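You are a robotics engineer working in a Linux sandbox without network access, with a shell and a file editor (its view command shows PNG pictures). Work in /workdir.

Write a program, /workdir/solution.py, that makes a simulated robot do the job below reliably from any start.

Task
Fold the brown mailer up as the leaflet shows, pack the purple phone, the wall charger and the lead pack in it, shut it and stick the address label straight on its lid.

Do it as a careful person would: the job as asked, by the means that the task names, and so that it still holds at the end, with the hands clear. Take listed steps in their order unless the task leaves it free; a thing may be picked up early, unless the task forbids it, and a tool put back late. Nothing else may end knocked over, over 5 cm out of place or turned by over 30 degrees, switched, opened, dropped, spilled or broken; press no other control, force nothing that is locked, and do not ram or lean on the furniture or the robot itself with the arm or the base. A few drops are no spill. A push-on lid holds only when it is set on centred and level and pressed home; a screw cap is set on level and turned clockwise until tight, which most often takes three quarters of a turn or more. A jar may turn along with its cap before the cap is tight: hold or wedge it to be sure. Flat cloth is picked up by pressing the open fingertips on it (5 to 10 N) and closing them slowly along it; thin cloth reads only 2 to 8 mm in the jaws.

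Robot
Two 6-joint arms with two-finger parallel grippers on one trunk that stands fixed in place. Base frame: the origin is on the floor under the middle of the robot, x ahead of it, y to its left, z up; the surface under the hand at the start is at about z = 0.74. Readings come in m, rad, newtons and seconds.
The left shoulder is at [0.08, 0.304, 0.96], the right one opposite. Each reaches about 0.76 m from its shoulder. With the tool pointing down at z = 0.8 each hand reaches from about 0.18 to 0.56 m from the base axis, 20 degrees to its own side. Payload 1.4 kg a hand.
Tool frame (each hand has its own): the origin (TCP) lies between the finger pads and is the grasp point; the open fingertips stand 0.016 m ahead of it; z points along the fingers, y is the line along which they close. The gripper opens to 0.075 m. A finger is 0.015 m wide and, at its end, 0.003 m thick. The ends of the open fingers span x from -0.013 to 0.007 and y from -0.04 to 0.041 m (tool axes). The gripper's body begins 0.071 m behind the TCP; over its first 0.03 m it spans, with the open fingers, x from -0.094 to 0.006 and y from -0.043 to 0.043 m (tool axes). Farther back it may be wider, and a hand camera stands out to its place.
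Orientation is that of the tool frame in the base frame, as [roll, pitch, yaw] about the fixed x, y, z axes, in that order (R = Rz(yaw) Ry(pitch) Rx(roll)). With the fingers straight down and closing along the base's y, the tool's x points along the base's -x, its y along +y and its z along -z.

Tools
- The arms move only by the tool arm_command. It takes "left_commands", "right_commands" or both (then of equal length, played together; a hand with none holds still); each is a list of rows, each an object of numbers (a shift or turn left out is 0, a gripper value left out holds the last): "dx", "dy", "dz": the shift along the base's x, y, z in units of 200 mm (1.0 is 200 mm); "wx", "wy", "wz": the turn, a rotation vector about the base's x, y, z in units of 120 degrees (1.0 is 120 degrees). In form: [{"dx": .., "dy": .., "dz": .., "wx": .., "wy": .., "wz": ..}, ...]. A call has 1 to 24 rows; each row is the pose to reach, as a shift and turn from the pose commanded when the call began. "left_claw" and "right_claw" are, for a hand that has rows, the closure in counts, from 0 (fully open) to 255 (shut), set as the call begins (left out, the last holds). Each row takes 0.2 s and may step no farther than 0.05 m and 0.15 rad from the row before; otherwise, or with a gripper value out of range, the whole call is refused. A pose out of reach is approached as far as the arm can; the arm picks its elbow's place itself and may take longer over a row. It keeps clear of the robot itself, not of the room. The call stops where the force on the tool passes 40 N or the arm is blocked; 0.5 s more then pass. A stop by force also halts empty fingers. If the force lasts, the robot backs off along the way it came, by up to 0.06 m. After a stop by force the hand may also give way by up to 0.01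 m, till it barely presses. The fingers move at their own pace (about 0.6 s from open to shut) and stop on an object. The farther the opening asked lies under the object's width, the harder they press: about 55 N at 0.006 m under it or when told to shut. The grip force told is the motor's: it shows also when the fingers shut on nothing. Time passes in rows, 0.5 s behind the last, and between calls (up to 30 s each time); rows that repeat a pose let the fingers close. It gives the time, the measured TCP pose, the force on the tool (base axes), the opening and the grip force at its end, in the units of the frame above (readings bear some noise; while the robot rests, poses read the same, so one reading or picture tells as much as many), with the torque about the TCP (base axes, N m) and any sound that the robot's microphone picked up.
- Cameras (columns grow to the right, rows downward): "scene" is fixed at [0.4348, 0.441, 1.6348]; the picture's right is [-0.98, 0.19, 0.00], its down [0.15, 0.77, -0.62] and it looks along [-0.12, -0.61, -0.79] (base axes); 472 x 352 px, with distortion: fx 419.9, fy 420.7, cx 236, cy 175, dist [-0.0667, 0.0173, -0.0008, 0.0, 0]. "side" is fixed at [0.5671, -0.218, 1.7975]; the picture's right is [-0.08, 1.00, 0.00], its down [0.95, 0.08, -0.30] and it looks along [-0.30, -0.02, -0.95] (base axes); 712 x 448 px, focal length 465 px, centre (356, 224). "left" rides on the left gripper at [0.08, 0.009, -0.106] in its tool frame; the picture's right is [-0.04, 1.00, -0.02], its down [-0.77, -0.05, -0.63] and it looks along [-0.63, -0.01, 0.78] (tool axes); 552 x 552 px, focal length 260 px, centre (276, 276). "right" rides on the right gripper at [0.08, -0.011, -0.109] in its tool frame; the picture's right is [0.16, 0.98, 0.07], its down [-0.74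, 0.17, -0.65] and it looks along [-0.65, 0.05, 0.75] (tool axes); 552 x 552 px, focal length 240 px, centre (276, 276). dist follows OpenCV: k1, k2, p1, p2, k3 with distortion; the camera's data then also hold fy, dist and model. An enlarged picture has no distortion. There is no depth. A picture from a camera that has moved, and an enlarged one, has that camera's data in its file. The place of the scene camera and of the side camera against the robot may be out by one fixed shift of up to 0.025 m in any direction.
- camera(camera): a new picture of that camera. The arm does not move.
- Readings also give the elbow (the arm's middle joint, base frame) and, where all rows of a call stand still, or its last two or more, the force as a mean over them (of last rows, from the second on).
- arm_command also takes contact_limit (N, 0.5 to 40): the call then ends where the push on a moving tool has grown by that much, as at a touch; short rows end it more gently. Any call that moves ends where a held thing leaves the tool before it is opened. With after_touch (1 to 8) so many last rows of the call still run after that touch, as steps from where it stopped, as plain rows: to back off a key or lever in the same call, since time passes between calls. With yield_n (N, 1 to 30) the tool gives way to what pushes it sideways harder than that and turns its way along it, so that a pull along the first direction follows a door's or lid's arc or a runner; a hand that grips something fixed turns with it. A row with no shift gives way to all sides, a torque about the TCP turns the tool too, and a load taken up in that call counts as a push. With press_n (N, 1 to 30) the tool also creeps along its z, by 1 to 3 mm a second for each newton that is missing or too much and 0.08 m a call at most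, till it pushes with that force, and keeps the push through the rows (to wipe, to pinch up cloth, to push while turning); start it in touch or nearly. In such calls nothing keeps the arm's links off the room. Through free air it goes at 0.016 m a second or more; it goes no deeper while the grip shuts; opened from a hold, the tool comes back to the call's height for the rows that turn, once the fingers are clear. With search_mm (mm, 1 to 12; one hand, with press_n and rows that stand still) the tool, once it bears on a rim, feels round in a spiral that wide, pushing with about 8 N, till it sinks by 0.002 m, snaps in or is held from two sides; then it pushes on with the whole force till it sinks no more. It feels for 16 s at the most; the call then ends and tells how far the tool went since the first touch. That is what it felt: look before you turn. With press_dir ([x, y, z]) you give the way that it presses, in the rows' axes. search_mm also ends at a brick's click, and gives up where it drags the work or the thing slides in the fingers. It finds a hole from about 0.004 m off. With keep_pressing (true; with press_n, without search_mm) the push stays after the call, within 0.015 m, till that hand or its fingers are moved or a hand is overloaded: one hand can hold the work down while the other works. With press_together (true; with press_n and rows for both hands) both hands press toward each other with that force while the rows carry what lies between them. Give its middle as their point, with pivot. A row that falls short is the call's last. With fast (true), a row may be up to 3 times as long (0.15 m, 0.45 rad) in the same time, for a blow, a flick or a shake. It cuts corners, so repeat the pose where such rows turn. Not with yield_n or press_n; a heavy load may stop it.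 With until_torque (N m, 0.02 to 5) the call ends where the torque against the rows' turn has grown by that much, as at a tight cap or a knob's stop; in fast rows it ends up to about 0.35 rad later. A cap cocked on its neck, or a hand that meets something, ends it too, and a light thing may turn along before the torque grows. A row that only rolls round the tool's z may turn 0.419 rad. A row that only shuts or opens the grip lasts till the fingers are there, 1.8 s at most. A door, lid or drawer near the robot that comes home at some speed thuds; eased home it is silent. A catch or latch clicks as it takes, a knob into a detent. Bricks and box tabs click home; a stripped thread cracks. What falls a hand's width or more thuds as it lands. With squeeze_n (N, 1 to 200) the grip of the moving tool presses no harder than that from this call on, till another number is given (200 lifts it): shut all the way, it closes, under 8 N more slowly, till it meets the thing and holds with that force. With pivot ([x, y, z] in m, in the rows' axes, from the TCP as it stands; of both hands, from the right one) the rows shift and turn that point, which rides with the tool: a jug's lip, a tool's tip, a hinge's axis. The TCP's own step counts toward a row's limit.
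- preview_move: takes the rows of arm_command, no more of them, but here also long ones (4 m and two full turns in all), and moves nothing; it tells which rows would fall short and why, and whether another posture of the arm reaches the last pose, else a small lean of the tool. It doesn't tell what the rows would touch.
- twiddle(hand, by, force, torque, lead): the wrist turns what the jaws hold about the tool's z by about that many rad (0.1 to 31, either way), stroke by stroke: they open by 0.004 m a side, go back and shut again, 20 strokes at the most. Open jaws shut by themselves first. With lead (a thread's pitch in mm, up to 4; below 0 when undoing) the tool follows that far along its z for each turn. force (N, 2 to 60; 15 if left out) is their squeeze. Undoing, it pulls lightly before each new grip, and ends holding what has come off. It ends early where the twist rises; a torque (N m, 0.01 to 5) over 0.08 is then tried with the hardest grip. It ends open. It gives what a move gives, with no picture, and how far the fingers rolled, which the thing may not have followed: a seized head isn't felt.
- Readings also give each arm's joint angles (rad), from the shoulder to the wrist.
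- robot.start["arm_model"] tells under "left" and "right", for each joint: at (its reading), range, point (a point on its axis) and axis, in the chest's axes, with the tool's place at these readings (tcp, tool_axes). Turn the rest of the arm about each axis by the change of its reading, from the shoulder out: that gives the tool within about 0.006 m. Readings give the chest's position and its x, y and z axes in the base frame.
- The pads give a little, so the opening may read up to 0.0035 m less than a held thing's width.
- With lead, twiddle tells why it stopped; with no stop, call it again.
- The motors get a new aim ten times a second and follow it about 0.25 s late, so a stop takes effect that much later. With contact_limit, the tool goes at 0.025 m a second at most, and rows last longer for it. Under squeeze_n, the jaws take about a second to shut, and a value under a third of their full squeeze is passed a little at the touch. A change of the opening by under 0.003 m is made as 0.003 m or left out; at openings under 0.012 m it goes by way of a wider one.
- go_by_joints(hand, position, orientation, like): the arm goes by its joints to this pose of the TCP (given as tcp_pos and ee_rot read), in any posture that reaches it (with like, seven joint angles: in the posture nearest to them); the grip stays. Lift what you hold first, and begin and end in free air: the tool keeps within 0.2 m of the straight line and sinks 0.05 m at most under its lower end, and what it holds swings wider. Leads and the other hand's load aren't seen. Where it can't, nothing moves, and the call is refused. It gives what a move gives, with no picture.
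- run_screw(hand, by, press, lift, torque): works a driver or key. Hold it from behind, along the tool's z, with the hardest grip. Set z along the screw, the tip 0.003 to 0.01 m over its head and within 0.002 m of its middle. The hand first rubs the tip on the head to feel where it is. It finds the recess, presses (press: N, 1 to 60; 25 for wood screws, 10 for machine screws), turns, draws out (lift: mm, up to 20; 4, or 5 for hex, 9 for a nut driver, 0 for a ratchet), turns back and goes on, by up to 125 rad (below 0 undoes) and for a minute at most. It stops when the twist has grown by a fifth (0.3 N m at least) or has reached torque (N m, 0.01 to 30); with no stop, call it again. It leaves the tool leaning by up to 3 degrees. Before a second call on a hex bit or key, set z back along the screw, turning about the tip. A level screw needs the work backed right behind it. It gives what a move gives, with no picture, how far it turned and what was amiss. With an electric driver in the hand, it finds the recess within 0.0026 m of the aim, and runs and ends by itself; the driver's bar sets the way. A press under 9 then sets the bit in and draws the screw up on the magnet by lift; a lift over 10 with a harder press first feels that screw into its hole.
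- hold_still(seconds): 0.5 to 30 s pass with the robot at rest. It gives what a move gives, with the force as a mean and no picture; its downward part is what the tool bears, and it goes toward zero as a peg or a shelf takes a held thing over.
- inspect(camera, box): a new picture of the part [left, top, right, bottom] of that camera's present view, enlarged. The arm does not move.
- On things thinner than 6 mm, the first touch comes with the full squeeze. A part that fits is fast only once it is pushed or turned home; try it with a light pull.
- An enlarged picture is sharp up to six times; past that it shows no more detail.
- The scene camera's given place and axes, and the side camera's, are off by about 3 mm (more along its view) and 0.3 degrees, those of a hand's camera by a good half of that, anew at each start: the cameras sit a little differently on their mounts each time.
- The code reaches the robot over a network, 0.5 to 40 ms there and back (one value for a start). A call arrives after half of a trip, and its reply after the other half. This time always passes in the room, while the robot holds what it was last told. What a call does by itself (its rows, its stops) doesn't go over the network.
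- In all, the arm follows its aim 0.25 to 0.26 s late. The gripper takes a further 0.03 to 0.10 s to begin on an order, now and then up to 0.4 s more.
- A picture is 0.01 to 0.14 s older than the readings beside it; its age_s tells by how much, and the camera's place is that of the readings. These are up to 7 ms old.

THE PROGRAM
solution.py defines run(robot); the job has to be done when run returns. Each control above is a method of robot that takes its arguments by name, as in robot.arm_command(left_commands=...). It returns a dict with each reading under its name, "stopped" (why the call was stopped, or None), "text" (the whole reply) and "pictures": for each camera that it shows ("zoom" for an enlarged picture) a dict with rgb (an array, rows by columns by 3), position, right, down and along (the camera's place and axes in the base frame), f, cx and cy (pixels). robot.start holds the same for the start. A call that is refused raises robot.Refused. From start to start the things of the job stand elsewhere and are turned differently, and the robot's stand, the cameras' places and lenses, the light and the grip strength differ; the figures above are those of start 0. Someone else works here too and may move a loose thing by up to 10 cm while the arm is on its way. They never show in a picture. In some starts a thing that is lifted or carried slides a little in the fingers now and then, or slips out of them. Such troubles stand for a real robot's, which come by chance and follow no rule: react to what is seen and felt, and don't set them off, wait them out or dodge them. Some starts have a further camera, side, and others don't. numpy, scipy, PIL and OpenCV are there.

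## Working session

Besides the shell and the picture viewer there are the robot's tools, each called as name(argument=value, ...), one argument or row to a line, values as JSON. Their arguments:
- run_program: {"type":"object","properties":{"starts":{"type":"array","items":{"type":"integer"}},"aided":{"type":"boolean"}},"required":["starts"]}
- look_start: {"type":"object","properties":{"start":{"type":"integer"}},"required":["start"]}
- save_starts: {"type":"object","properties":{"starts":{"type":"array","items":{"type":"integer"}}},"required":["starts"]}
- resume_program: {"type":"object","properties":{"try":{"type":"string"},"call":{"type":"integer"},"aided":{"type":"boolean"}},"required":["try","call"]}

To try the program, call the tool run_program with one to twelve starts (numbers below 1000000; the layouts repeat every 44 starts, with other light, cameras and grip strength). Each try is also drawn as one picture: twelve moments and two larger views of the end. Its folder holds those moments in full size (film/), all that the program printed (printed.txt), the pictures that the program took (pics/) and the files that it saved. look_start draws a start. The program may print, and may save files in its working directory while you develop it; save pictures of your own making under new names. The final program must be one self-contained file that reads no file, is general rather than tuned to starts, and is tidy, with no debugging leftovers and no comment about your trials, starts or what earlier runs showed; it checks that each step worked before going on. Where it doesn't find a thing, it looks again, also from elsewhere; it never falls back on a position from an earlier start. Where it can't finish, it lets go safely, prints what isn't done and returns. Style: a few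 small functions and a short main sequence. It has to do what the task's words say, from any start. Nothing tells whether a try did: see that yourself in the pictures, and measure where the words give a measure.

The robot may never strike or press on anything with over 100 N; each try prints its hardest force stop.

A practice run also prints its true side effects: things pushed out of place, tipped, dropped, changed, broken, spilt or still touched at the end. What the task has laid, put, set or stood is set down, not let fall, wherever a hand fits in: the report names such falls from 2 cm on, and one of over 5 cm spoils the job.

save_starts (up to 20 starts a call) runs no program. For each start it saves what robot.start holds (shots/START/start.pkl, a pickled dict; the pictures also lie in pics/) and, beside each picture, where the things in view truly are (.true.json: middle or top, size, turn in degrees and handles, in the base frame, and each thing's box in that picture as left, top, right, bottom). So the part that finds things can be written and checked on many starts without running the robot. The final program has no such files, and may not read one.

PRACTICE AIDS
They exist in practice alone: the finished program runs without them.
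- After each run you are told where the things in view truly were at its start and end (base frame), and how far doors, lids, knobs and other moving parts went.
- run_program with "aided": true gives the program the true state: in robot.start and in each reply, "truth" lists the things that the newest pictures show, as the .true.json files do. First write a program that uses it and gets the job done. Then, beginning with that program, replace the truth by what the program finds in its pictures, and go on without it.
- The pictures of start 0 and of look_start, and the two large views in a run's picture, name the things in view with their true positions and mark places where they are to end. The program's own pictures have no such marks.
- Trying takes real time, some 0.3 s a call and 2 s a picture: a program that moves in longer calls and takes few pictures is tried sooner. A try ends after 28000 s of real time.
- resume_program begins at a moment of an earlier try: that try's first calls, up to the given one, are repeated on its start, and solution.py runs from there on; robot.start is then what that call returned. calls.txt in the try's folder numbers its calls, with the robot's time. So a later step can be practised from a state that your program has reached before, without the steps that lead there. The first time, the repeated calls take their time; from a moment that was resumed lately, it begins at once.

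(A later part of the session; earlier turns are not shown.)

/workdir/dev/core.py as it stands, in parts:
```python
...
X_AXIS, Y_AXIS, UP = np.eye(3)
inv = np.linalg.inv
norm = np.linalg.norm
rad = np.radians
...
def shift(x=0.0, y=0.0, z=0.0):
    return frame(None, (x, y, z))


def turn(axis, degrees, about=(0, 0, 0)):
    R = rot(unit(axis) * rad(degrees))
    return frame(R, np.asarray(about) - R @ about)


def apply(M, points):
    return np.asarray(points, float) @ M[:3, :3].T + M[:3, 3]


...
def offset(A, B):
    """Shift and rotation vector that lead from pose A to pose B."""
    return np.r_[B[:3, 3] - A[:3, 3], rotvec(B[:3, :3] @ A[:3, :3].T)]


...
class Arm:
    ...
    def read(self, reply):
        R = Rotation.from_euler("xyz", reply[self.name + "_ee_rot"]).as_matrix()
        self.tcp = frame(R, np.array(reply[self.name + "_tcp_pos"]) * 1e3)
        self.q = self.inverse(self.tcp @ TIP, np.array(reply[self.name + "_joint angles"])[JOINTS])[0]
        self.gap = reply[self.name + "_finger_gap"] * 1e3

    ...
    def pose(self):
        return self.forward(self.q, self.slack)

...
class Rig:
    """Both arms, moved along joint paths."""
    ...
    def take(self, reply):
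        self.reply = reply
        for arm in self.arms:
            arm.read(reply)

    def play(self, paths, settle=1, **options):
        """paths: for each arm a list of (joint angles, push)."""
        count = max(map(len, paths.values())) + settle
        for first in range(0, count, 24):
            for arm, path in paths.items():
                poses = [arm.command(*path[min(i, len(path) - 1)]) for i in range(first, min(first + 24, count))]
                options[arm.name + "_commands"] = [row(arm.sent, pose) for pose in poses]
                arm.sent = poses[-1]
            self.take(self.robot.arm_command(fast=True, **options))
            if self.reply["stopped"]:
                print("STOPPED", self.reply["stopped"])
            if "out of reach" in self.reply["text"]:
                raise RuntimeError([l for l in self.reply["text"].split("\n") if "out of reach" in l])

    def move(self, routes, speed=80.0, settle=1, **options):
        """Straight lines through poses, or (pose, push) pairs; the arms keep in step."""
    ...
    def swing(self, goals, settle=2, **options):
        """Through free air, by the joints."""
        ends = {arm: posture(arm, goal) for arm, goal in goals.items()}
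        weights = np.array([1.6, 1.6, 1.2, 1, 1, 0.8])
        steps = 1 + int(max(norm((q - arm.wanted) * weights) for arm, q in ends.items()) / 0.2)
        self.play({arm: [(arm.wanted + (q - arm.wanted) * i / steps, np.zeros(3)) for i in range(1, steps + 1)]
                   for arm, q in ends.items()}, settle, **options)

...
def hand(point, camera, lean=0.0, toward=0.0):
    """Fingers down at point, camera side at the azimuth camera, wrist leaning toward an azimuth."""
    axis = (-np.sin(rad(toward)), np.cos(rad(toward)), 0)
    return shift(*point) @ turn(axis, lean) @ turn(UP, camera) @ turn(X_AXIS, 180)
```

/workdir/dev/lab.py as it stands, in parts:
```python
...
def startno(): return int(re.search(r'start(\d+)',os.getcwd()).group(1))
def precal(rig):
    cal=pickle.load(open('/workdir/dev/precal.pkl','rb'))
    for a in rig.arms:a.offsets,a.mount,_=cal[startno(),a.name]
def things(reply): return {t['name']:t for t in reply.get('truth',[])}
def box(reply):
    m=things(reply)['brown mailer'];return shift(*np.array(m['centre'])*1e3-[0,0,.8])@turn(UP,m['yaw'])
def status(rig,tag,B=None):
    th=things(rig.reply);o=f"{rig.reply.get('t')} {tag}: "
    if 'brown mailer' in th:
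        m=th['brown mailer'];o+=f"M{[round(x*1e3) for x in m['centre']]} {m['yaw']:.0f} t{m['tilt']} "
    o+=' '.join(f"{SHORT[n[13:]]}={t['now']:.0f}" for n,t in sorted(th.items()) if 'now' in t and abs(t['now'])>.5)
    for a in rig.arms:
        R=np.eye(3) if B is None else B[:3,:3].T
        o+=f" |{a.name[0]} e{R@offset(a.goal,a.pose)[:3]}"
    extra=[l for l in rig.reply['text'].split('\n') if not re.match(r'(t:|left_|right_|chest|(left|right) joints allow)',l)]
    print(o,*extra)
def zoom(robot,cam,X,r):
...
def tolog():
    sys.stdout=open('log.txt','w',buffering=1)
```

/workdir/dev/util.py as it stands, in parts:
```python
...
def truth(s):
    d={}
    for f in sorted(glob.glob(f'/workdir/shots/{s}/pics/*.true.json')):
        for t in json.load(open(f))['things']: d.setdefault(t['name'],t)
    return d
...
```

View /workdir/start0/pics/000_scene.png

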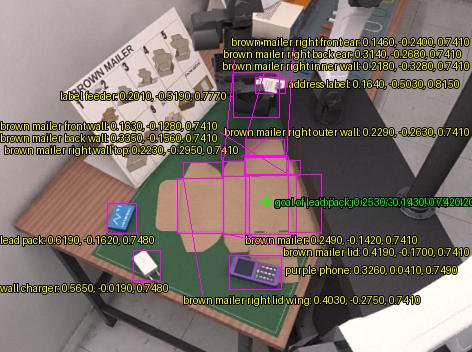

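```bash
cd /workdir && ./last | head -50; cat dev/flatfit.py dev/precal.py dev/util.py; ls runs/010_start4 runs/010_start4/pics
```

```text
## /workdir/runs/010_start4
5.5 above: M[408, -12, 743] -110 t0  |l e[ 7.7 -4.9 -0.1] |r e[-3.2 -8.  -1.5]
6.7 at: M[408, -12, 743] -110 t0  |l e[ 7.3 -3.   2.7] |r e[-3.8 -7.6 -1.7]
8.2 press: M[408, -12, 743] -110 t0  |l e[ 6.2 -5.3 -3.3] |r e[-3.8 -7.5 -1.7]
10.9 ---- lean 30: M[408, -12, 743] -110 t0  |l e[ 6.2 -5.3 -3.3] |r e[-1.7 -3.3  0.3]
11.8 press: M[408, -12, 743] -110 t0  |l e[ 6.2 -5.3 -3.3] |r e[-1.  -3.7 -2.3]
13.1 slide: M[408, -12, 743] -110 t0  |l e[ 6.1 -5.2 -3.4] |r e[-0.4 -2.  -1.3]
14.3 push: M[409, -12, 743] -109 t0  |l e[ 6.  -5.  -3.4] |r e[-0.1  3.2 -0.3]
15.4 lift 4: M[409, -12, 743] -109 t0  |l e[ 6.  -5.  -3.4] |r e[-1.4  8.6  3.6]
16.5 lift 10: M[409, -12, 743] -109 t0  |l e[ 6.  -5.  -3.4] |r e[-0.5  9.3  4.1]
17.9 lift 20: M[409, -12, 743] -109 t0  |l e[ 6.  -5.  -3.4] |r e[1.1 3.8 0.5]
20.3 ---- lean 15: M[409, -12, 743] -109 t0  |l e[ 6.  -5.  -3.4] |r e[-0.2  1.2  1. ]
21.3 press: M[409, -12, 743] -109 t0  |l e[ 6.  -5.  -3.4] |r e[-0.3 -0.4 -2.2]
22.6 slide: M[409, -12, 743] -109 t0  |l e[ 6.  -5.  -3.4] |r e[-1.9  2.8 -0.9]
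23.7 push: M[410, -13, 743] -109 t0  |l e[ 5.8 -4.9 -3.4] |r e[-2.1  6.7  0.6]
24.9 lift 4: M[410, -13, 743] -109 t0  |l e[ 5.8 -4.9 -3.4] |r e[-1.9 19.5  5.4]
26.0 lift 10: M[410, -13, 743] -109 t0  |l e[ 5.8 -4.9 -3.4] |r e[-0.  17.9  3.6]
27.3 lift 20: M[410, -13, 743] -109 t0  |l e[ 5.8 -4.9 -3.5] |r e[ 1.2  8.3 -0. ]
29.8 ---- lean 6: M[410, -13, 743] -109 t0  |l e[ 5.8 -4.9 -3.4] |r e[-1.4  0.3  1.7]
30.7 press: M[410, -13, 743] -109 t0  |l e[ 5.8 -4.9 -3.4] |r e[-0.7 -1.2 -2.2]
32.1 slide: M[410, -13, 743] -109 t0  |l e[ 5.8 -4.9 -3.4] |r e[-1.8  2.3 -1.5]
33.2 push: M[413, -14, 743] -107 t0  |l e[ 5.2 -4.2 -3.3] |r e[-0.7  9.2 -0.6]
34.4 lift 4: M[414, -14, 743] -106 t0  |l e[ 5.2 -4.2 -3.3] |r e[-4.3 14.4  2.2]
35.5 lift 10: M[414, -14, 743] -106 t0  |l e[ 5.2 -4.2 -3.3] |r e[-3.9 13.4  1.1]
36.8 lift 20: M[414, -14, 743] -106 t0  |l e[ 5.2 -4.2 -3.3] |r e[-1.2  5.4  0.9]
38.5 push -80: M[414, -14, 743] -106 t0  |l e[ 5.4 -4.  -3.3] |r e[  3.3 -18.   -1.8]
39.7 push -66: M[415, -14, 743] -106 t0  |l e[ 4.7 -2.8 -3.4] |r e[  5.8 -28.8   1.6]
40.8 push -56: M[418, -14, 743] -106 t0  |l e[ 3.   0.3 -3.2] |r e[  5.3 -34.7   2.7]
43.0 release: M[418, -14, 743] -106 t0  |l e[ 2.9  0.4 -3.2] |r e[ 1.   0.  -1.4]
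48.5 wait: M[418, -14, 743] -106 t0  |l e[ 2.9  0.4 -3.2] |r e[ 1.1  0.1 -1.4]
import numpy as np,cv2
from kin import *
from scipy.ndimage import map_coordinates
from scipy.optimize import least_squares
HALF=[(0,-106.6),(5.3,-108),(9.3,-112),(11,-117.6),(88.4,-117.6),(90,-116),(115,-114.5),(140,-100.3),(140,-62),(136,-58),(136,-56.8),(152.8,-56.8),(153.2,-53.7),(217.4,-50.5),
 (217.4,-41),(219.4,-38.5),(219.4,-21),(217.4,-18.5),(217.4,18.5),(219.4,21),(219.4,38.5),(217.4,41),(217.4,50.5),(153.2,53.7),(152.8,56.8),(136,56.8),(136,58),(140,62),(140,100.3),(115,114.5),(90,116),(88,118),(83,118),(83,120.4),
 (91,121.3),(98.5,124.2),(108.7,131.2),(119.6,142.3),(128,153),(136,165.8),(136,203.4),(83,222.4),(82.4,227.7),(78.3,227.7),(78.3,262),(76.7,270.4),(71.9,277.6),(64.7,282.3),(56.3,284),(0,284)]
OUT=np.array(HALF+[(-u,v) for u,v in HALF[-2:0:-1]])/1e3
def samples(P,step=.004,z=0):
    X=[];N=[]
    for a,b in zip(P,np.roll(P,-1,0)):
        L=np.linalg.norm(b-a)
        if L<.005:continue
        n=max(1,int(L/step));d=(b-a)/L
        for t in (np.arange(n)+.5)/n: X.append([*(a+(b-a)*t),z]);N.append([d[0],d[1],0])
    return np.array(X),np.array(N)
SX,SD=samples(OUT)
def campose(p): return T(Ro.from_matrix(np.array([p['right'],p['down'],p['along']]).T).as_matrix(),p['position'])
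def pj(p,M,X):
    Y=(X-M[:3,3])@M[:3,:3];return np.array([p['cx']-.5,p['cy']-.5])+p['f']*Y[:,:2]/np.maximum(Y[:,2:],1e-3)
def card(p):
    f=cv2.GaussianBlur(p['rgb'].astype(np.float32),(0,0),.7)
    return f,(f[...,0]-f[...,1])/(f[...,0]+f[...,1]+20)
def fit(p,M,dbg=None):
    f,c=card(p);M0=M.copy()
    for rad,sc in((40,8),(25,4),(14,2),(7,1),(4,.5),(4,.4)):
        u=pj(p,M,SX);o=np.cross(SD,[0,0,1]);t=pj(p,M,SX+SD*1e-3)-u;t/=np.linalg.norm(t,axis=1)[:,None];n=np.c_[t[:,1],-t[:,0]]
        n*=np.sign(((pj(p,M,SX+o*1e-3)-u)*n).sum(1))[:,None]
        X=SX.copy();X[((M[:3,3]-SX)*o).sum(1)>0,2]-=.0016
        u=pj(p,M,X)
        s=np.arange(-rad-3,rad+4);P=u[:,None]+s[None,:,None]*n[:,None]
        v=map_coordinates(c,[P[...,1],P[...,0]],order=1,cval=np.nan)
        R=map_coordinates(f[...,0],[P[...,1],P[...,0]],order=1,cval=np.nan)
        ok=(v[:,:-6]>.0)&(v[:,6:]<-.1)
        g=np.nan_to_num(R[:,2:-4]-R[:,4:-2])
        sco=g*ok*(1-.5*np.abs(s[3:-3])/rad)
        i=np.clip(sco.argmax(1),1,2*rad-1);a=np.arange(len(u));good=sco[a,i]>8
        d=i-rad+np.clip(.5*(g[a,i-1]-g[a,i+1])/(g[a,i-1]-2*g[a,i]+g[a,i+1]-1e-9),-1,1)
        tg=(u+d[:,None]*n)[good];ng=n[good];Xg=X[good]
        def upd(x): return M@T(rot(x[3:]),x[:3])
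        res=least_squares(lambda x:np.r_[((pj(p,upd(x),Xg)-tg)*ng).sum(1),x*np.r_[[100]*3,[10]*3]*sc],np.zeros(6),loss='cauchy',f_scale=sc)
        M=upd(res.x)
    if dbg is not None:
        im=p['rgb'][:,:,::-1].copy()
        for q in pj(p,M0,SX): cv2.circle(im,tuple(int(x) for x in np.clip(q,-99,999)),1,(255,0,0),-1)
        for q in pj(p,M,Xg): cv2.circle(im,tuple(int(round(x)) for x in q),1,(0,0,255),-1)
        dbg.append(im)
    return M,good.sum(),np.median(np.abs(res.fun)),(Xg,tg,ng)
# dev only: calibration for practice starts from the logged views
import sys;sys.path.insert(0,'/workdir/dev')
from core import *
import pickle
from scipy.optimize import least_squares
out=pickle.load(open('/tmp/cal.pkl','rb'));cal={}
for (st,s),v in out.items():
    a=Arm(pickle.load(open(f'/workdir/shots/{st}/start.pkl','rb')),s)
    D=[]
    for d in v:
        if d[2]>120 and d[3]<.15:
            M=d[8].fk(d[1]);M[:3,3]*=1e3;D.append((d[0],np.clip((d[7]-d[0])/.008,-1,1),M@TIP))
    def res(y):
        a.offsets=y[:6];a.mount=shift(*a.points[0])@frame(rot([y[9],y[10]-.012,0]),y[6:9])@shift(*-a.points[0])
        return np.r_[np.concatenate([offset(a.forward(q,w)@shift(80,0,-122)@frame(rot(y[14:17]),y[11:14])@shift(-80,0,122),M)*np.repeat([1,300],3) for q,w,M in D]),.35*y/sig]
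    sig=np.r_[.02,.008,.008,.03,.03,.03,7,7,7,.006,.008,2.5,2.5,2.5,.002,.002,.002]
    r=least_squares(res,np.zeros(17),x_scale=sig,loss='soft_l1');res(r.x)
    print(st,s,r.fun[:-17].std().round(2),(r.x/sig).round(1));cal[st,s]=(a.offsets,a.mount,r.x[11:17])
pickle.dump(cal,open('/workdir/dev/precal.pkl','wb'))
import json,cv2,numpy as np,glob,pickle
def load(png):
    c=json.load(open(png[:-4]+'.json'));c['rgb']=cv2.imread(png)[:,:,::-1].copy();return c
def proj(p,X):
    d=np.asarray(X,float)-np.array(p['position']);z=d@np.array(p['along'])
    x=(d@np.array(p['right']))/z;y=(d@np.array(p['down']))/z
    if p.get('dist') is not None:
        k1,k2,p1,p2,k3=p['dist'];r=x*x+y*y;g=1+k1*r+k2*r*r+k3*r**3
        x,y=x*g+2*p1*x*y+p2*(r+2*x*x),y*g+p1*(r+2*y*y)+2*p2*x*y
    return np.stack([p['cx']+p['f']*x,p['cy']+p.get('fy',p['f'])*y],-1)
def truth(s):
    d={}
    for f in sorted(glob.glob(f'/workdir/shots/{s}/pics/*.true.json')):
        for t in json.load(open(f))['things']: d.setdefault(t['name'],t)
    return d
def start(s): return pickle.load(open(f'/workdir/shots/{s}/start.pkl','rb'))
runs/010_start4:
calls.txt
film
film.png
log.txt
pics
printed.txt
solution.py

runs/010_start4/pics:
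000_left.json
000_left.png
000_right.json
000_right.png
000_scene.json
000_scene.png
000_side.json
000_side.png
002_right.json
002_right.png
013_right.json
013_right.png
024_right.json
024_right.png
034_right.json
034_right.png
043_right.json
043_right.png
047_right.json
047_right.png
```

```bash
cd /workdir && python3 - <<'E'
import sys;sys.path.insert(0,'dev')
import util,json
for s in (4,8,11):
    t=util.truth(s)
    print(s,[(n[:10],[round(x*1e3) for x in t[n].get('centre',t[n].get('top'))],t[n].get('yaw')) for n in t if not n.startswith('brown mailer ')])
t=util.truth(4)
print(json.dumps(t['brown mailer']));print(json.dumps(t['brown mailer front wall']))
for n in t:
    if n.startswith('brown mailer '):print(n,{k:v for k,v in t[n].items() if k in('now','range','shut','open','kind')})
E
cat runs/010_start4/printed.txt | tail -5; cat dev/shape.py
```

```text
4 [('brown mail', [408, -12, 743], -110.0), ('purple pho', [622, 203, 750], -127.0), ('wall charg', [330, 228, 750], -94.0), ('lead pack', [555, 292, 750], -172.0), ('address la', [488, -350, 817], -110.0), ('blue phone', [396, -473, 746], -95.0), ('blue usb p', [391, -528, 747], -95.0), ('blue lead', [286, -491, 744], None), ('black bana', [388, -586, 748], -95.0), ('black lead', [275, -604, 744], None), ('label feed', [526, -364, 780], -110.0), ('red banana', [378, -701, 748], -95.0)]
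8 [('brown mail', [348, 12, 742], -94.0), ('purple pho', [371, 291, 748], -109.0), ('wall charg', [516, 341, 749], 119.0), ('lead pack', [557, 213, 749], -151.0), ('address la', [443, -209, 816], -110.0)]
11 [('brown mail', [359, 11, 740], -104.0), ('purple pho', [565, 162, 746], -110.0), ('wall charg', [393, 300, 747], -59.0), ('lead pack', [562, 265, 747], -141.0), ('address la', [444, -294, 814], -117.0)]
{"name": "brown mailer", "centre": [0.408, -0.012, 0.743], "size": [0.181, 0.112, 0.002], "yaw": -110.0, "tilt": 0, "foot_top_z": [0.742, 0.744]}
from core import *
from scipy.spatial import cKDTree
def boxpts(lo,hi,s=3):
    g=[np.linspace(a,b,max(2,int((b-a)/s)+1)) for a,b in zip(lo,hi)];P=np.stack(np.meshgrid(*g),-1).reshape(-1,3)
    return P[((P==lo)|(P==hi)).any(1)]
def cyl(a,b,r,s=4):
    a=np.array(a,float);b=np.array(b,float);d=unit(b-a);e=unit(np.cross(d,[.3,.5,.8]));f=np.cross(d,e);t=np.linspace(0,2*np.pi,int(6.3*r/s))
    ring=np.outer(np.cos(t),e)+np.outer(np.sin(t),f)
    return np.vstack([a+(b-a)*k+ring*r for k in np.linspace(0,1,int(norm(b-a)/s)+2)]+[c+ring*r*k for c in(a,b) for k in(.25,.5,.75)])
def finger(s=2):
    P=[]
    for h in np.arange(0,79,s):
        x0=np.interp(h,[0,40,56,67,78],[-6,-43,-67,-93,-94]);t=np.interp(h,[0,40,60,78],[3,9,15,19])
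        for x in np.linspace(x0,5,int((5-x0)/s)+1):P+=[(x,0,-h),(x,t,-h)]
        for y in np.linspace(0,t,4):P+=[(x0,y,-h),(5,y,-h)]
    return np.array(P)
FING=finger()
RAIL=boxpts((-94,-45,-97),(8,45,-84));MOTOR=cyl((-44,0,-96),(-44,0,-210),29);STALK=boxpts((-20,-4,-126),(80,4,-118))
CAM=apply(shift(84,0,-126)@turn(Y_AXIS,-40),boxpts((-11,-16,-11),(11,16,11)))
def handparts(gap):
    return dict(f1=FING+[0,gap/2,0],f2=FING*[1,-1,1]-[0,gap/2,0],rail=RAIL,motor=MOTOR,stalk=STALK,cam=CAM)
def parts(arm,q,gap):
    M,ax,p=arm.chain(q);d={k:apply(M,v) for k,v in handparts(gap).items()}
    o=unit(p[4]-apply(M,(-44,0,-182.5)))
    d['j5']=cyl(p[4]-o*10,p[4]+o*35,30);d['j4']=cyl(p[3]-ax[3]*35,p[3]+ax[3]*35,30);d['fore']=cyl(p[2],p[3],28,8);d['upper']=cyl(p[1],p[2],35,10)
    return d
def nearest(A,B):
    nb=sum([[k]*len(v) for k,v in B.items()],[]);t=cKDTree(np.vstack(list(B.values())));best=(999,'','')
    for k,v in A.items():
        d,i=t.query(v,distance_upper_bound=min(best[0],120));j=d.argmin()
        if d[j]<best[0]:best=(d[j],k,nb[i[j]])
    return bestTraceback (most recent call last):
  File "<stdin>", line 7, in <module>
KeyError: 'brown mailer front wall'
```

```bash
cd /workdir && python3 - <<'E'
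s=open('dev/core.py').read()
s=s.replace('''        count = max(map(len, paths.values())) + settle
''','''        count = max(map(len, paths.values())) + settle
        for arm in paths:
            if not arm.push.any():
                arm.way = np.clip(arm.way + (arm.wanted - arm.q) / 0.002, -1, 1)
''')
s=s.replace('''        steps = 1 + int(max(norm((q - arm.wanted) * weights) for arm, q in ends.items()) / 0.2)
        self.play({arm: [(arm.wanted + (q - arm.wanted) * i / steps, np.zeros(3)) for i in range(1, steps + 1)]
                   for arm, q in ends.items()}, settle, **options)''','''        steps = 4 + int(max(norm((q - arm.wanted) * weights) for arm, q in ends.items()) / 0.17)
        shares = (1 - np.cos(np.pi * np.arange(1, steps + 1) / steps)) / 2
        self.play({arm: [(arm.wanted + (q - arm.wanted) * t, np.zeros(3)) for t in shares]
                   for arm, q in ends.items()}, settle, **options)''')
open('dev/core.py','w').write(s)
s=open('dev/lab.py').read()
s=s.replace('''        o+=f" |{a.name[0]} e{R@offset(a.goal,a.pose)[:3]}"''','''        o+=f" |{a.name[0]} {apply(inv(B),a.pose[:3,3]) if B is not None else ''} e{R@offset(a.goal,a.pose)[:3]}"''')
s=s.replace("    print(o,*extra)","    print(re.sub(r'\\[ +','[',re.sub(' +',' ',o)),*extra)")
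s=s.replace("def status(rig,tag,B=None):","def status(rig,tag,B=None,arms=None):").replace("    for a in rig.arms:\n        R=","    for a in (rig.arms if arms is None else arms):\n        R=")
open('dev/lab.py','w').write(s)
E
cat > solution.py <<'E'
import sys;sys.path.insert(0,'/workdir/dev')
from lab import *
def run(robot):
    tolog();rig=Rig(robot);precal(rig);L,R=rig.arms;B=box(robot.start);st=startno()
    def S(tag,arms=(R,)): status(rig,tag,B,arms)
    if st==11: E=B@turn(UP,90)@shift(0,-90.7,0);r=126.7;hold=(20,0);name='right outer wall'
    else: E=B@shift(40,-56,0);r=61.6;hold=(30,45);name='front wall'
    F=lambda v,w:E[:3,:3]@np.array([0,v,w])
    def f(a,dr=0,dz=0):
        p=(0,-(r+dr)*np.cos(rad(a)),(r+dr)*np.sin(rad(a))+dz)
        if st==4:return E@hand(p,180,lean,-90)@shift(y=37.5)
        if st==8:return E@hand(p,180,lean,-90)@shift(y=-3)
        return E@hand(p,90,lean,-90)@shift(x=-5)
    lean=0
    H=lambda z:B@hand((*hold,z),0,25,180)
    rig.swing({L:H(120),R:f(0,12,120)},left_claw=255,right_claw=0 if st==4 else 255);S('swung',(L,R))
    rig.move({L:[H(12)],R:[f(0,12,10)]});S('above',(L,R))
    rig.move({L:[H(4)]},speed=20);S('at',(L,))
    rig.move({L:[(L.goal,(0,0,-16))]});S('press',(L,))
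    robot.camera(camera='left')
    for lean,N in((0,3),(0,6),(-8,6),(8,6)):
        rig.move({R:[f(0,8,10)]})
        rig.move({R:[f(0,8,0)]},speed=20);S(f'---- lean {lean} {N}')
        rig.move({R:[(R.goal,(0,0,-3))]});S('press')
        rig.move({R:[(f(0),F(2,-3))]},speed=20);S('slide')
        rig.move({R:[(f(0),F(N+2,-3))]},speed=20);S('push')
        rig.move({R:[(f(0),F(N,0))]},speed=20);S('ease')
        for a in(3,8,20):
            rig.move({R:[(f(a),F(N*np.cos(rad(a)),-N*np.sin(rad(a))))]},speed=10);S(f'lift {a}')
        robot.camera(camera='right')
        if things(rig.reply).get('brown mailer '+name,{'now':0})['now']>10:break
    else:return
    for a in(40,60):
        rig.move({R:[(f(a),F(2*np.cos(rad(a)),-2*np.sin(rad(a))))]},speed=30);S(f'lift {a}')
    robot.camera(camera='right');robot.camera(camera='left')
    rig.move({R:[f(50,20)]},speed=40);S(f'release')
    rig.take(robot.hold_still(seconds=5));S('wait')
    robot.camera(camera='right')
E
```

```text
(no output)
```

run_program(
  starts=[4,8,11],
  aided=true,
)

```text
start 4: the program ran to its end; ended at 57 s after 46 calls; force stops 0; side effects: mailer is still touched; picture: runs/011_start4/film.png
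truly, at the start (base frame, m): brown mailer middle [0.408, -0.012, 0.743], turned -110.0 degrees; purple phone middle [0.622, 0.203, 0.75], turned -127.0 degrees; brown mailer inside top [0.412, -0.013, 0.744], turned -110.0 degrees; wall charger middle [0.33, 0.228, 0.75], turned -94.0 degrees; lead pack middle [0.555, 0.292, 0.75], turned -172.0 degrees; address label middle [0.488, -0.35, 0.817], turned -110.0 degrees; blue phone plug middle [0.396, -0.473, 0.746], turned -95.0 degrees; blue usb plug middle [0.391, -0.528, 0.747], turned -95.0 degrees; blue lead middle [0.286, -0.491, 0.744]; black banana plug middle [0.388, -0.586, 0.748], turned -95.0 degrees; black lead middle [0.275, -0.604, 0.744]; black banana plug middle [0.383, -0.642, 0.748], turned -95.0 degrees; label feeder middle [0.526, -0.364, 0.78], turned -110.0 degrees; red banana plug middle [0.378, -0.701, 0.748], turned -95.0 degrees; brown mailer right inner wall middle [0.344, -0.189, 0.743], turned to 0.0 degrees (shut 90.0, open 0.0); brown mailer right wall top middle [0.355, -0.158, 0.743], turned to 0.0 degrees (shut 90.0, open 0.0)
truly, at the end (base frame, m): brown mailer middle [0.408, -0.012, 0.743], turned -110.0 degrees; purple phone middle [0.622, 0.203, 0.75], turned -127.0 degrees; brown mailer inside top [0.412, -0.013, 0.744], turned -110.0 degrees; wall charger middle [0.33, 0.228, 0.75], turned -94.0 degrees; lead pack middle [0.555, 0.292, 0.75], turned -172.0 degrees; address label middle [0.488, -0.35, 0.817], turned -110.0 degrees; brown mailer back wall middle [0.49, -0.042, 0.743], turned to 0.0 degrees (shut 90.0, open 0.0); brown mailer front wall middle [0.327, 0.017, 0.743], turned to -0.0 degrees (shut 90.0, open 0.0); brown mailer right front ear middle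 [0.289, -0.089, 0.743], turned to 0.0 degrees (shut 90.0, open 0.0); brown mailer right back ear middle [0.45, -0.148, 0.743], turned to 0.0 degrees (shut 90.0, open 0.0); brown mailer right outer wall middle [0.367, -0.127, 0.743], turned to 0.0 degrees (shut 90.0, open 0.0); brown mailer lid middle [0.571, -0.071, 0.743], turned to -0.0 degrees (shut 90.0, open 0.0); brown mailer right wall top middle [0.355, -0.158, 0.743], turned to -0.0 degrees (shut 90.0, open 0.0); brown mailer left back ear middle [0.527, 0.065, 0.743], turned to 0.0 degrees (shut 90.0, open 0.0); brown mailer left outer wall middle [0.45, 0.103, 0.743], turned to 0.0 degrees (shut 90.0, open 0.0); brown mailer right lid wing middle [0.536, -0.171, 0.743], turned to 0.0 degrees (shut 90.0, open 0.0)
truly, parts that move: brown mailer right inner wall turns from 90 (shut) to 0 (open) degrees: 0 at the start, 0 to 0 on the way, 0 at the end; brown mailer right wall top turns from 90 (shut) to 0 (open) degrees: 0 at the start, 0 to 0 on the way, -0 at the end; brown mailer back wall turns from 90 (shut) to 0 (open) degrees: -0 at the start, -0 to -0 on the way, 0 at the end; brown mailer front wall turns from 90 (shut) to 0 (open) degrees: 0 at the start, 0 to 0.1 on the way, -0 at the end; brown mailer right front ear turns from 90 (shut) to 0 (open) degrees: -0 at the start, -0 to -0 on the way, 0 at the end; brown mailer right back ear turns from 90 (shut) to 0 (open) degrees: 0 at the start, 0 to 0 on the way, 0 at the end; brown mailer right outer wall turns from 90 (shut) to 0 (open) degrees: -0 at the start, -0 to -0 on the way, 0 at the end; brown mailer lid turns from 90 (shut) to 0 (open) degrees: -0 at the start, -0 to -0 on the way, -0 at the end

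start 8: the program crashed; ended at 6 s after 2 calls; force stops 0; side effects: none; picture: runs/011_start8/film.png
truly, at the start (base frame, m): brown mailer middle [0.348, 0.012, 0.742], turned -94.0 degrees; purple phone middle [0.371, 0.291, 0.748], turned -109.0 degrees; brown mailer inside top [0.352, 0.012, 0.743], turned -94.0 degrees; wall charger middle [0.516, 0.341, 0.749], turned 119.0 degrees; lead pack middle [0.557, 0.213, 0.749], turned -151.0 degrees; address label middle [0.443, -0.209, 0.816], turned -110.0 degrees; brown mailer right outer wall middle [0.34, -0.11, 0.742], turned to -0.0 degrees (shut 90.0, open 0.0); brown mailer right wall top middle [0.338, -0.143, 0.742], turned to 0.0 degrees (shut 90.0, open 0.0); brown mailer right front ear middle [0.255, -0.095, 0.742], turned to -0.0 degrees (shut 90.0, open 0.0); brown mailer right inner wall middle [0.335, -0.176, 0.742], turned to 0.0 degrees (shut 90.0, open 0.0); brown mailer left inner wall middle [0.361, 0.199, 0.742], turned to 0.0 degrees (shut 90.0, open 0.0); brown mailer right back ear middle [0.426, -0.107, 0.742], turned to 0.0 degrees (shut 90.0, open 0.0); brown mailer left wall top middle [0.359, 0.167, 0.742], turned to 0.0 degrees (shut 90.0, open 0.0); brown mailer front wall middle [0.262, 0.018, 0.742], turned to 0.0 degrees (shut 90.0, open 0.0); brown mailer back wall middle [0.435, 0.006, 0.742], turned to -0.0 degrees (shut 90.0, open 0.0); brown mailer left outer wall middle [0.357, 0.134, 0.742], turned to -0.0 degrees (shut 90.0, open 0.0)
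truly, at the end (base frame, m): brown mailer middle [0.348, 0.012, 0.742], turned -94.0 degrees; purple phone middle [0.371, 0.291, 0.748], turned -109.0 degrees; brown mailer inside top [0.352, 0.012, 0.743], turned -94.0 degrees; wall charger middle [0.516, 0.341, 0.749], turned 119.0 degrees; lead pack middle [0.557, 0.213, 0.749], turned -151.0 degrees; address label middle [0.443, -0.209, 0.816], turned -110.0 degrees; brown mailer back wall middle [0.435, 0.006, 0.742], turned to -0.0 degrees (shut 90.0, open 0.0); brown mailer right back ear middle [0.426, -0.107, 0.742], turned to 0.0 degrees (shut 90.0, open 0.0); brown mailer front wall middle [0.262, 0.018, 0.742], turned to 0.0 degrees (shut 90.0, open 0.0); brown mailer right outer wall middle [0.34, -0.11, 0.742], turned to -0.0 degrees (shut 90.0, open 0.0); brown mailer right front ear middle [0.255, -0.095, 0.742], turned to -0.0 degrees (shut 90.0, open 0.0); brown mailer lid middle [0.521, 0.0, 0.742], turned to -0.0 degrees (shut 90.0, open 0.0); brown mailer right wall top middle [0.338, -0.143, 0.742], turned to 0.0 degrees (shut 90.0, open 0.0); brown mailer left back ear middle [0.441, 0.119, 0.742], turned to 0.0 degrees (shut 90.0, open 0.0); brown mailer left outer wall middle [0.357, 0.134, 0.742], turned to -0.0 degrees (shut 90.0, open 0.0); brown mailer right lid wing middle [0.515, -0.106, 0.742], turned to 0.0 degrees (shut 90.0, open 0.0)
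truly, parts that move: brown mailer right outer wall turns from 90 (shut) to 0 (open) degrees: -0 at the start, -0 to -0 on the way, -0 at the end; brown mailer right wall top turns from 90 (shut) to 0 (open) degrees: 0 at the start, 0 to 0 on the way, 0 at the end; brown mailer right front ear turns from 90 (shut) to 0 (open) degrees: -0 at the start, -0 to -0 on the way, -0 at the end; brown mailer right inner wall turns from 90 (shut) to 0 (open) degrees: 0 at the start, 0 to 0 on the way, 0 at the end; brown mailer left inner wall turns from 90 (shut) to 0 (open) degrees: 0 at the start, 0 to 0 on the way, 0 at the end; brown mailer right back ear turns from 90 (shut) to 0 (open) degrees: 0 at the start, 0 to 0 on the way, 0 at the end; brown mailer left wall top turns from 90 (shut) to 0 (open) degrees: 0 at the start, 0 to 0 on the way, 0 at the end; brown mailer front wall turns from 90 (shut) to 0 (open) degrees: 0 at the start, 0 to 0 on the way, 0 at the end
Traceback (most recent call last):
  File "solution.py", line 17, in run
    rig.move({L:[H(12)],R:[f(0,12,10)]});S('above',(L,R))
    ~~~~~~~~^^^^^^^^^^^^^^^^^^^^^^^^^^^^
  File "/workdir/dev/core.py", line 223, in move
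    self.play({arm: path[1:] for arm, path in paths.items()}, settle, **options)
    ~~~~~~~~~^^^^^^^^^^^^^^^^^^^^^^^^^^^^^^^^^^^^^^^^^^^^^^^^^^^^^^^^^^^^^^^^^^^
  File "/workdir/dev/core.py", line 204, in play
    raise RuntimeError([l for l in self.reply["text"].split("\n") if "out of reach" in l])
RuntimeError: ["right hand out of reach, approached as far as the arm can: row 4 (row 4: the arm would meet the robot's body; short by 0.014 m and 0.0 rad)"]

start 11: the program ran to its end; ended at 76 s after 52 calls; force stops 0; side effects: mailer is still touched; picture: runs/011_start11/film.png
truly, at the start (base frame, m): brown mailer middle [0.359, 0.011, 0.74], turned -104.0 degrees; purple phone middle [0.565, 0.162, 0.746], turned -110.0 degrees; brown mailer inside top [0.363, 0.01, 0.741], turned -104.0 degrees; wall charger middle [0.393, 0.3, 0.747], turned -59.0 degrees; lead pack middle [0.562, 0.265, 0.747], turned -141.0 degrees; address label middle [0.444, -0.294, 0.814], turned -117.0 degrees; brown mailer right outer wall middle [0.329, -0.107, 0.74], turned to -0.0 degrees (shut 90.0, open 0.0); brown mailer right wall top middle [0.321, -0.14, 0.74], turned to 0.0 degrees (shut 90.0, open 0.0); brown mailer right front ear middle [0.248, -0.078, 0.74], turned to -0.0 degrees (shut 90.0, open 0.0); brown mailer right inner wall middle [0.313, -0.171, 0.74], turned to 0.0 degrees (shut 90.0, open 0.0); brown mailer right back ear middle [0.414, -0.12, 0.74], turned to 0.0 degrees (shut 90.0, open 0.0); brown mailer front wall middle [0.275, 0.032, 0.74], turned to 0.0 degrees (shut 90.0, open 0.0); brown mailer back wall middle [0.444, -0.011, 0.74], turned to -0.0 degrees (shut 90.0, open 0.0); brown mailer left front ear middle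 [0.304, 0.142, 0.74], turned to -0.0 degrees (shut 90.0, open 0.0); brown mailer left inner wall middle [0.406, 0.193, 0.74], turned to 0.0 degrees (shut 90.0, open 0.0); brown mailer left wall top middle [0.397, 0.161, 0.74], turned to 0.0 degrees (shut 90.0, open 0.0)
truly, at the end (base frame, m): brown mailer middle [0.36, 0.013, 0.74], turned -104.0 degrees; purple phone middle [0.565, 0.162, 0.746], turned -110.0 degrees; brown mailer inside top [0.364, 0.012, 0.741], turned -104.0 degrees; wall charger middle [0.393, 0.3, 0.747], turned -59.0 degrees; lead pack middle [0.562, 0.265, 0.747], turned -141.0 degrees; address label middle [0.444, -0.294, 0.814], turned -117.0 degrees; brown mailer front wall middle [0.276, 0.034, 0.74], turned to 0.0 degrees (shut 90.0, open 0.0); brown mailer back wall middle [0.444, -0.009, 0.74], turned to 0.0 degrees (shut 90.0, open 0.0); brown mailer right outer wall middle [0.33, -0.105, 0.741], turned to 2.4 degrees (shut 90.0, open 0.0); brown mailer right inner wall middle [0.314, -0.169, 0.75], turned to 12.6 degrees (shut 90.0, open 0.0); brown mailer right wall top middle [0.321, -0.138, 0.742], turned to -0.8 degrees (shut 90.0, open 0.0); brown mailer right front ear middle [0.249, -0.076, 0.74], turned to 0.0 degrees (shut 90.0, open 0.0); brown mailer left outer wall middle [0.39, 0.131, 0.74], turned to 0.0 degrees (shut 90.0, open 0.0); brown mailer right back ear middle [0.415, -0.118, 0.74], turned to 0.0 degrees (shut 90.0, open 0.0); brown mailer left front ear middle [0.305, 0.143, 0.74], turned to 0.0 degrees (shut 90.0, open 0.0); brown mailer left back ear middle [0.47, 0.101, 0.74], turned to 0.0 degrees (shut 90.0, open 0.0)
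truly, parts that move: brown mailer right outer wall turns from 90 (shut) to 0 (open) degrees: -0 at the start, -0 to 10.6 on the way, 2.4 at the end; brown mailer right wall top turns from 90 (shut) to 0 (open) degrees: 0 at the start, -0.8 to 14.9 on the way, -0.8 at the end; brown mailer right front ear turns from 90 (shut) to 0 (open) degrees: -0 at the start, -0 to -0 on the way, 0 at the end; brown mailer right inner wall turns from 90 (shut) to 0 (open) degrees: 0 at the start, 0 to 35.9 on the way, 12.6 at the end; brown mailer right back ear turns from 90 (shut) to 0 (open) degrees: 0 at the start, 0 to 0 on the way, 0 at the end; brown mailer front wall turns from 90 (shut) to 0 (open) degrees: 0 at the start, 0 to 0 on the way, 0 at the end; brown mailer back wall turns from 90 (shut) to 0 (open) degrees: -0 at the start, -0 to -0 on the way, 0 at the end; brown mailer left front ear turns from 90 (shut) to 0 (open) degrees: -0 at the start, -0 to -0 on the way, 0 at the end
```

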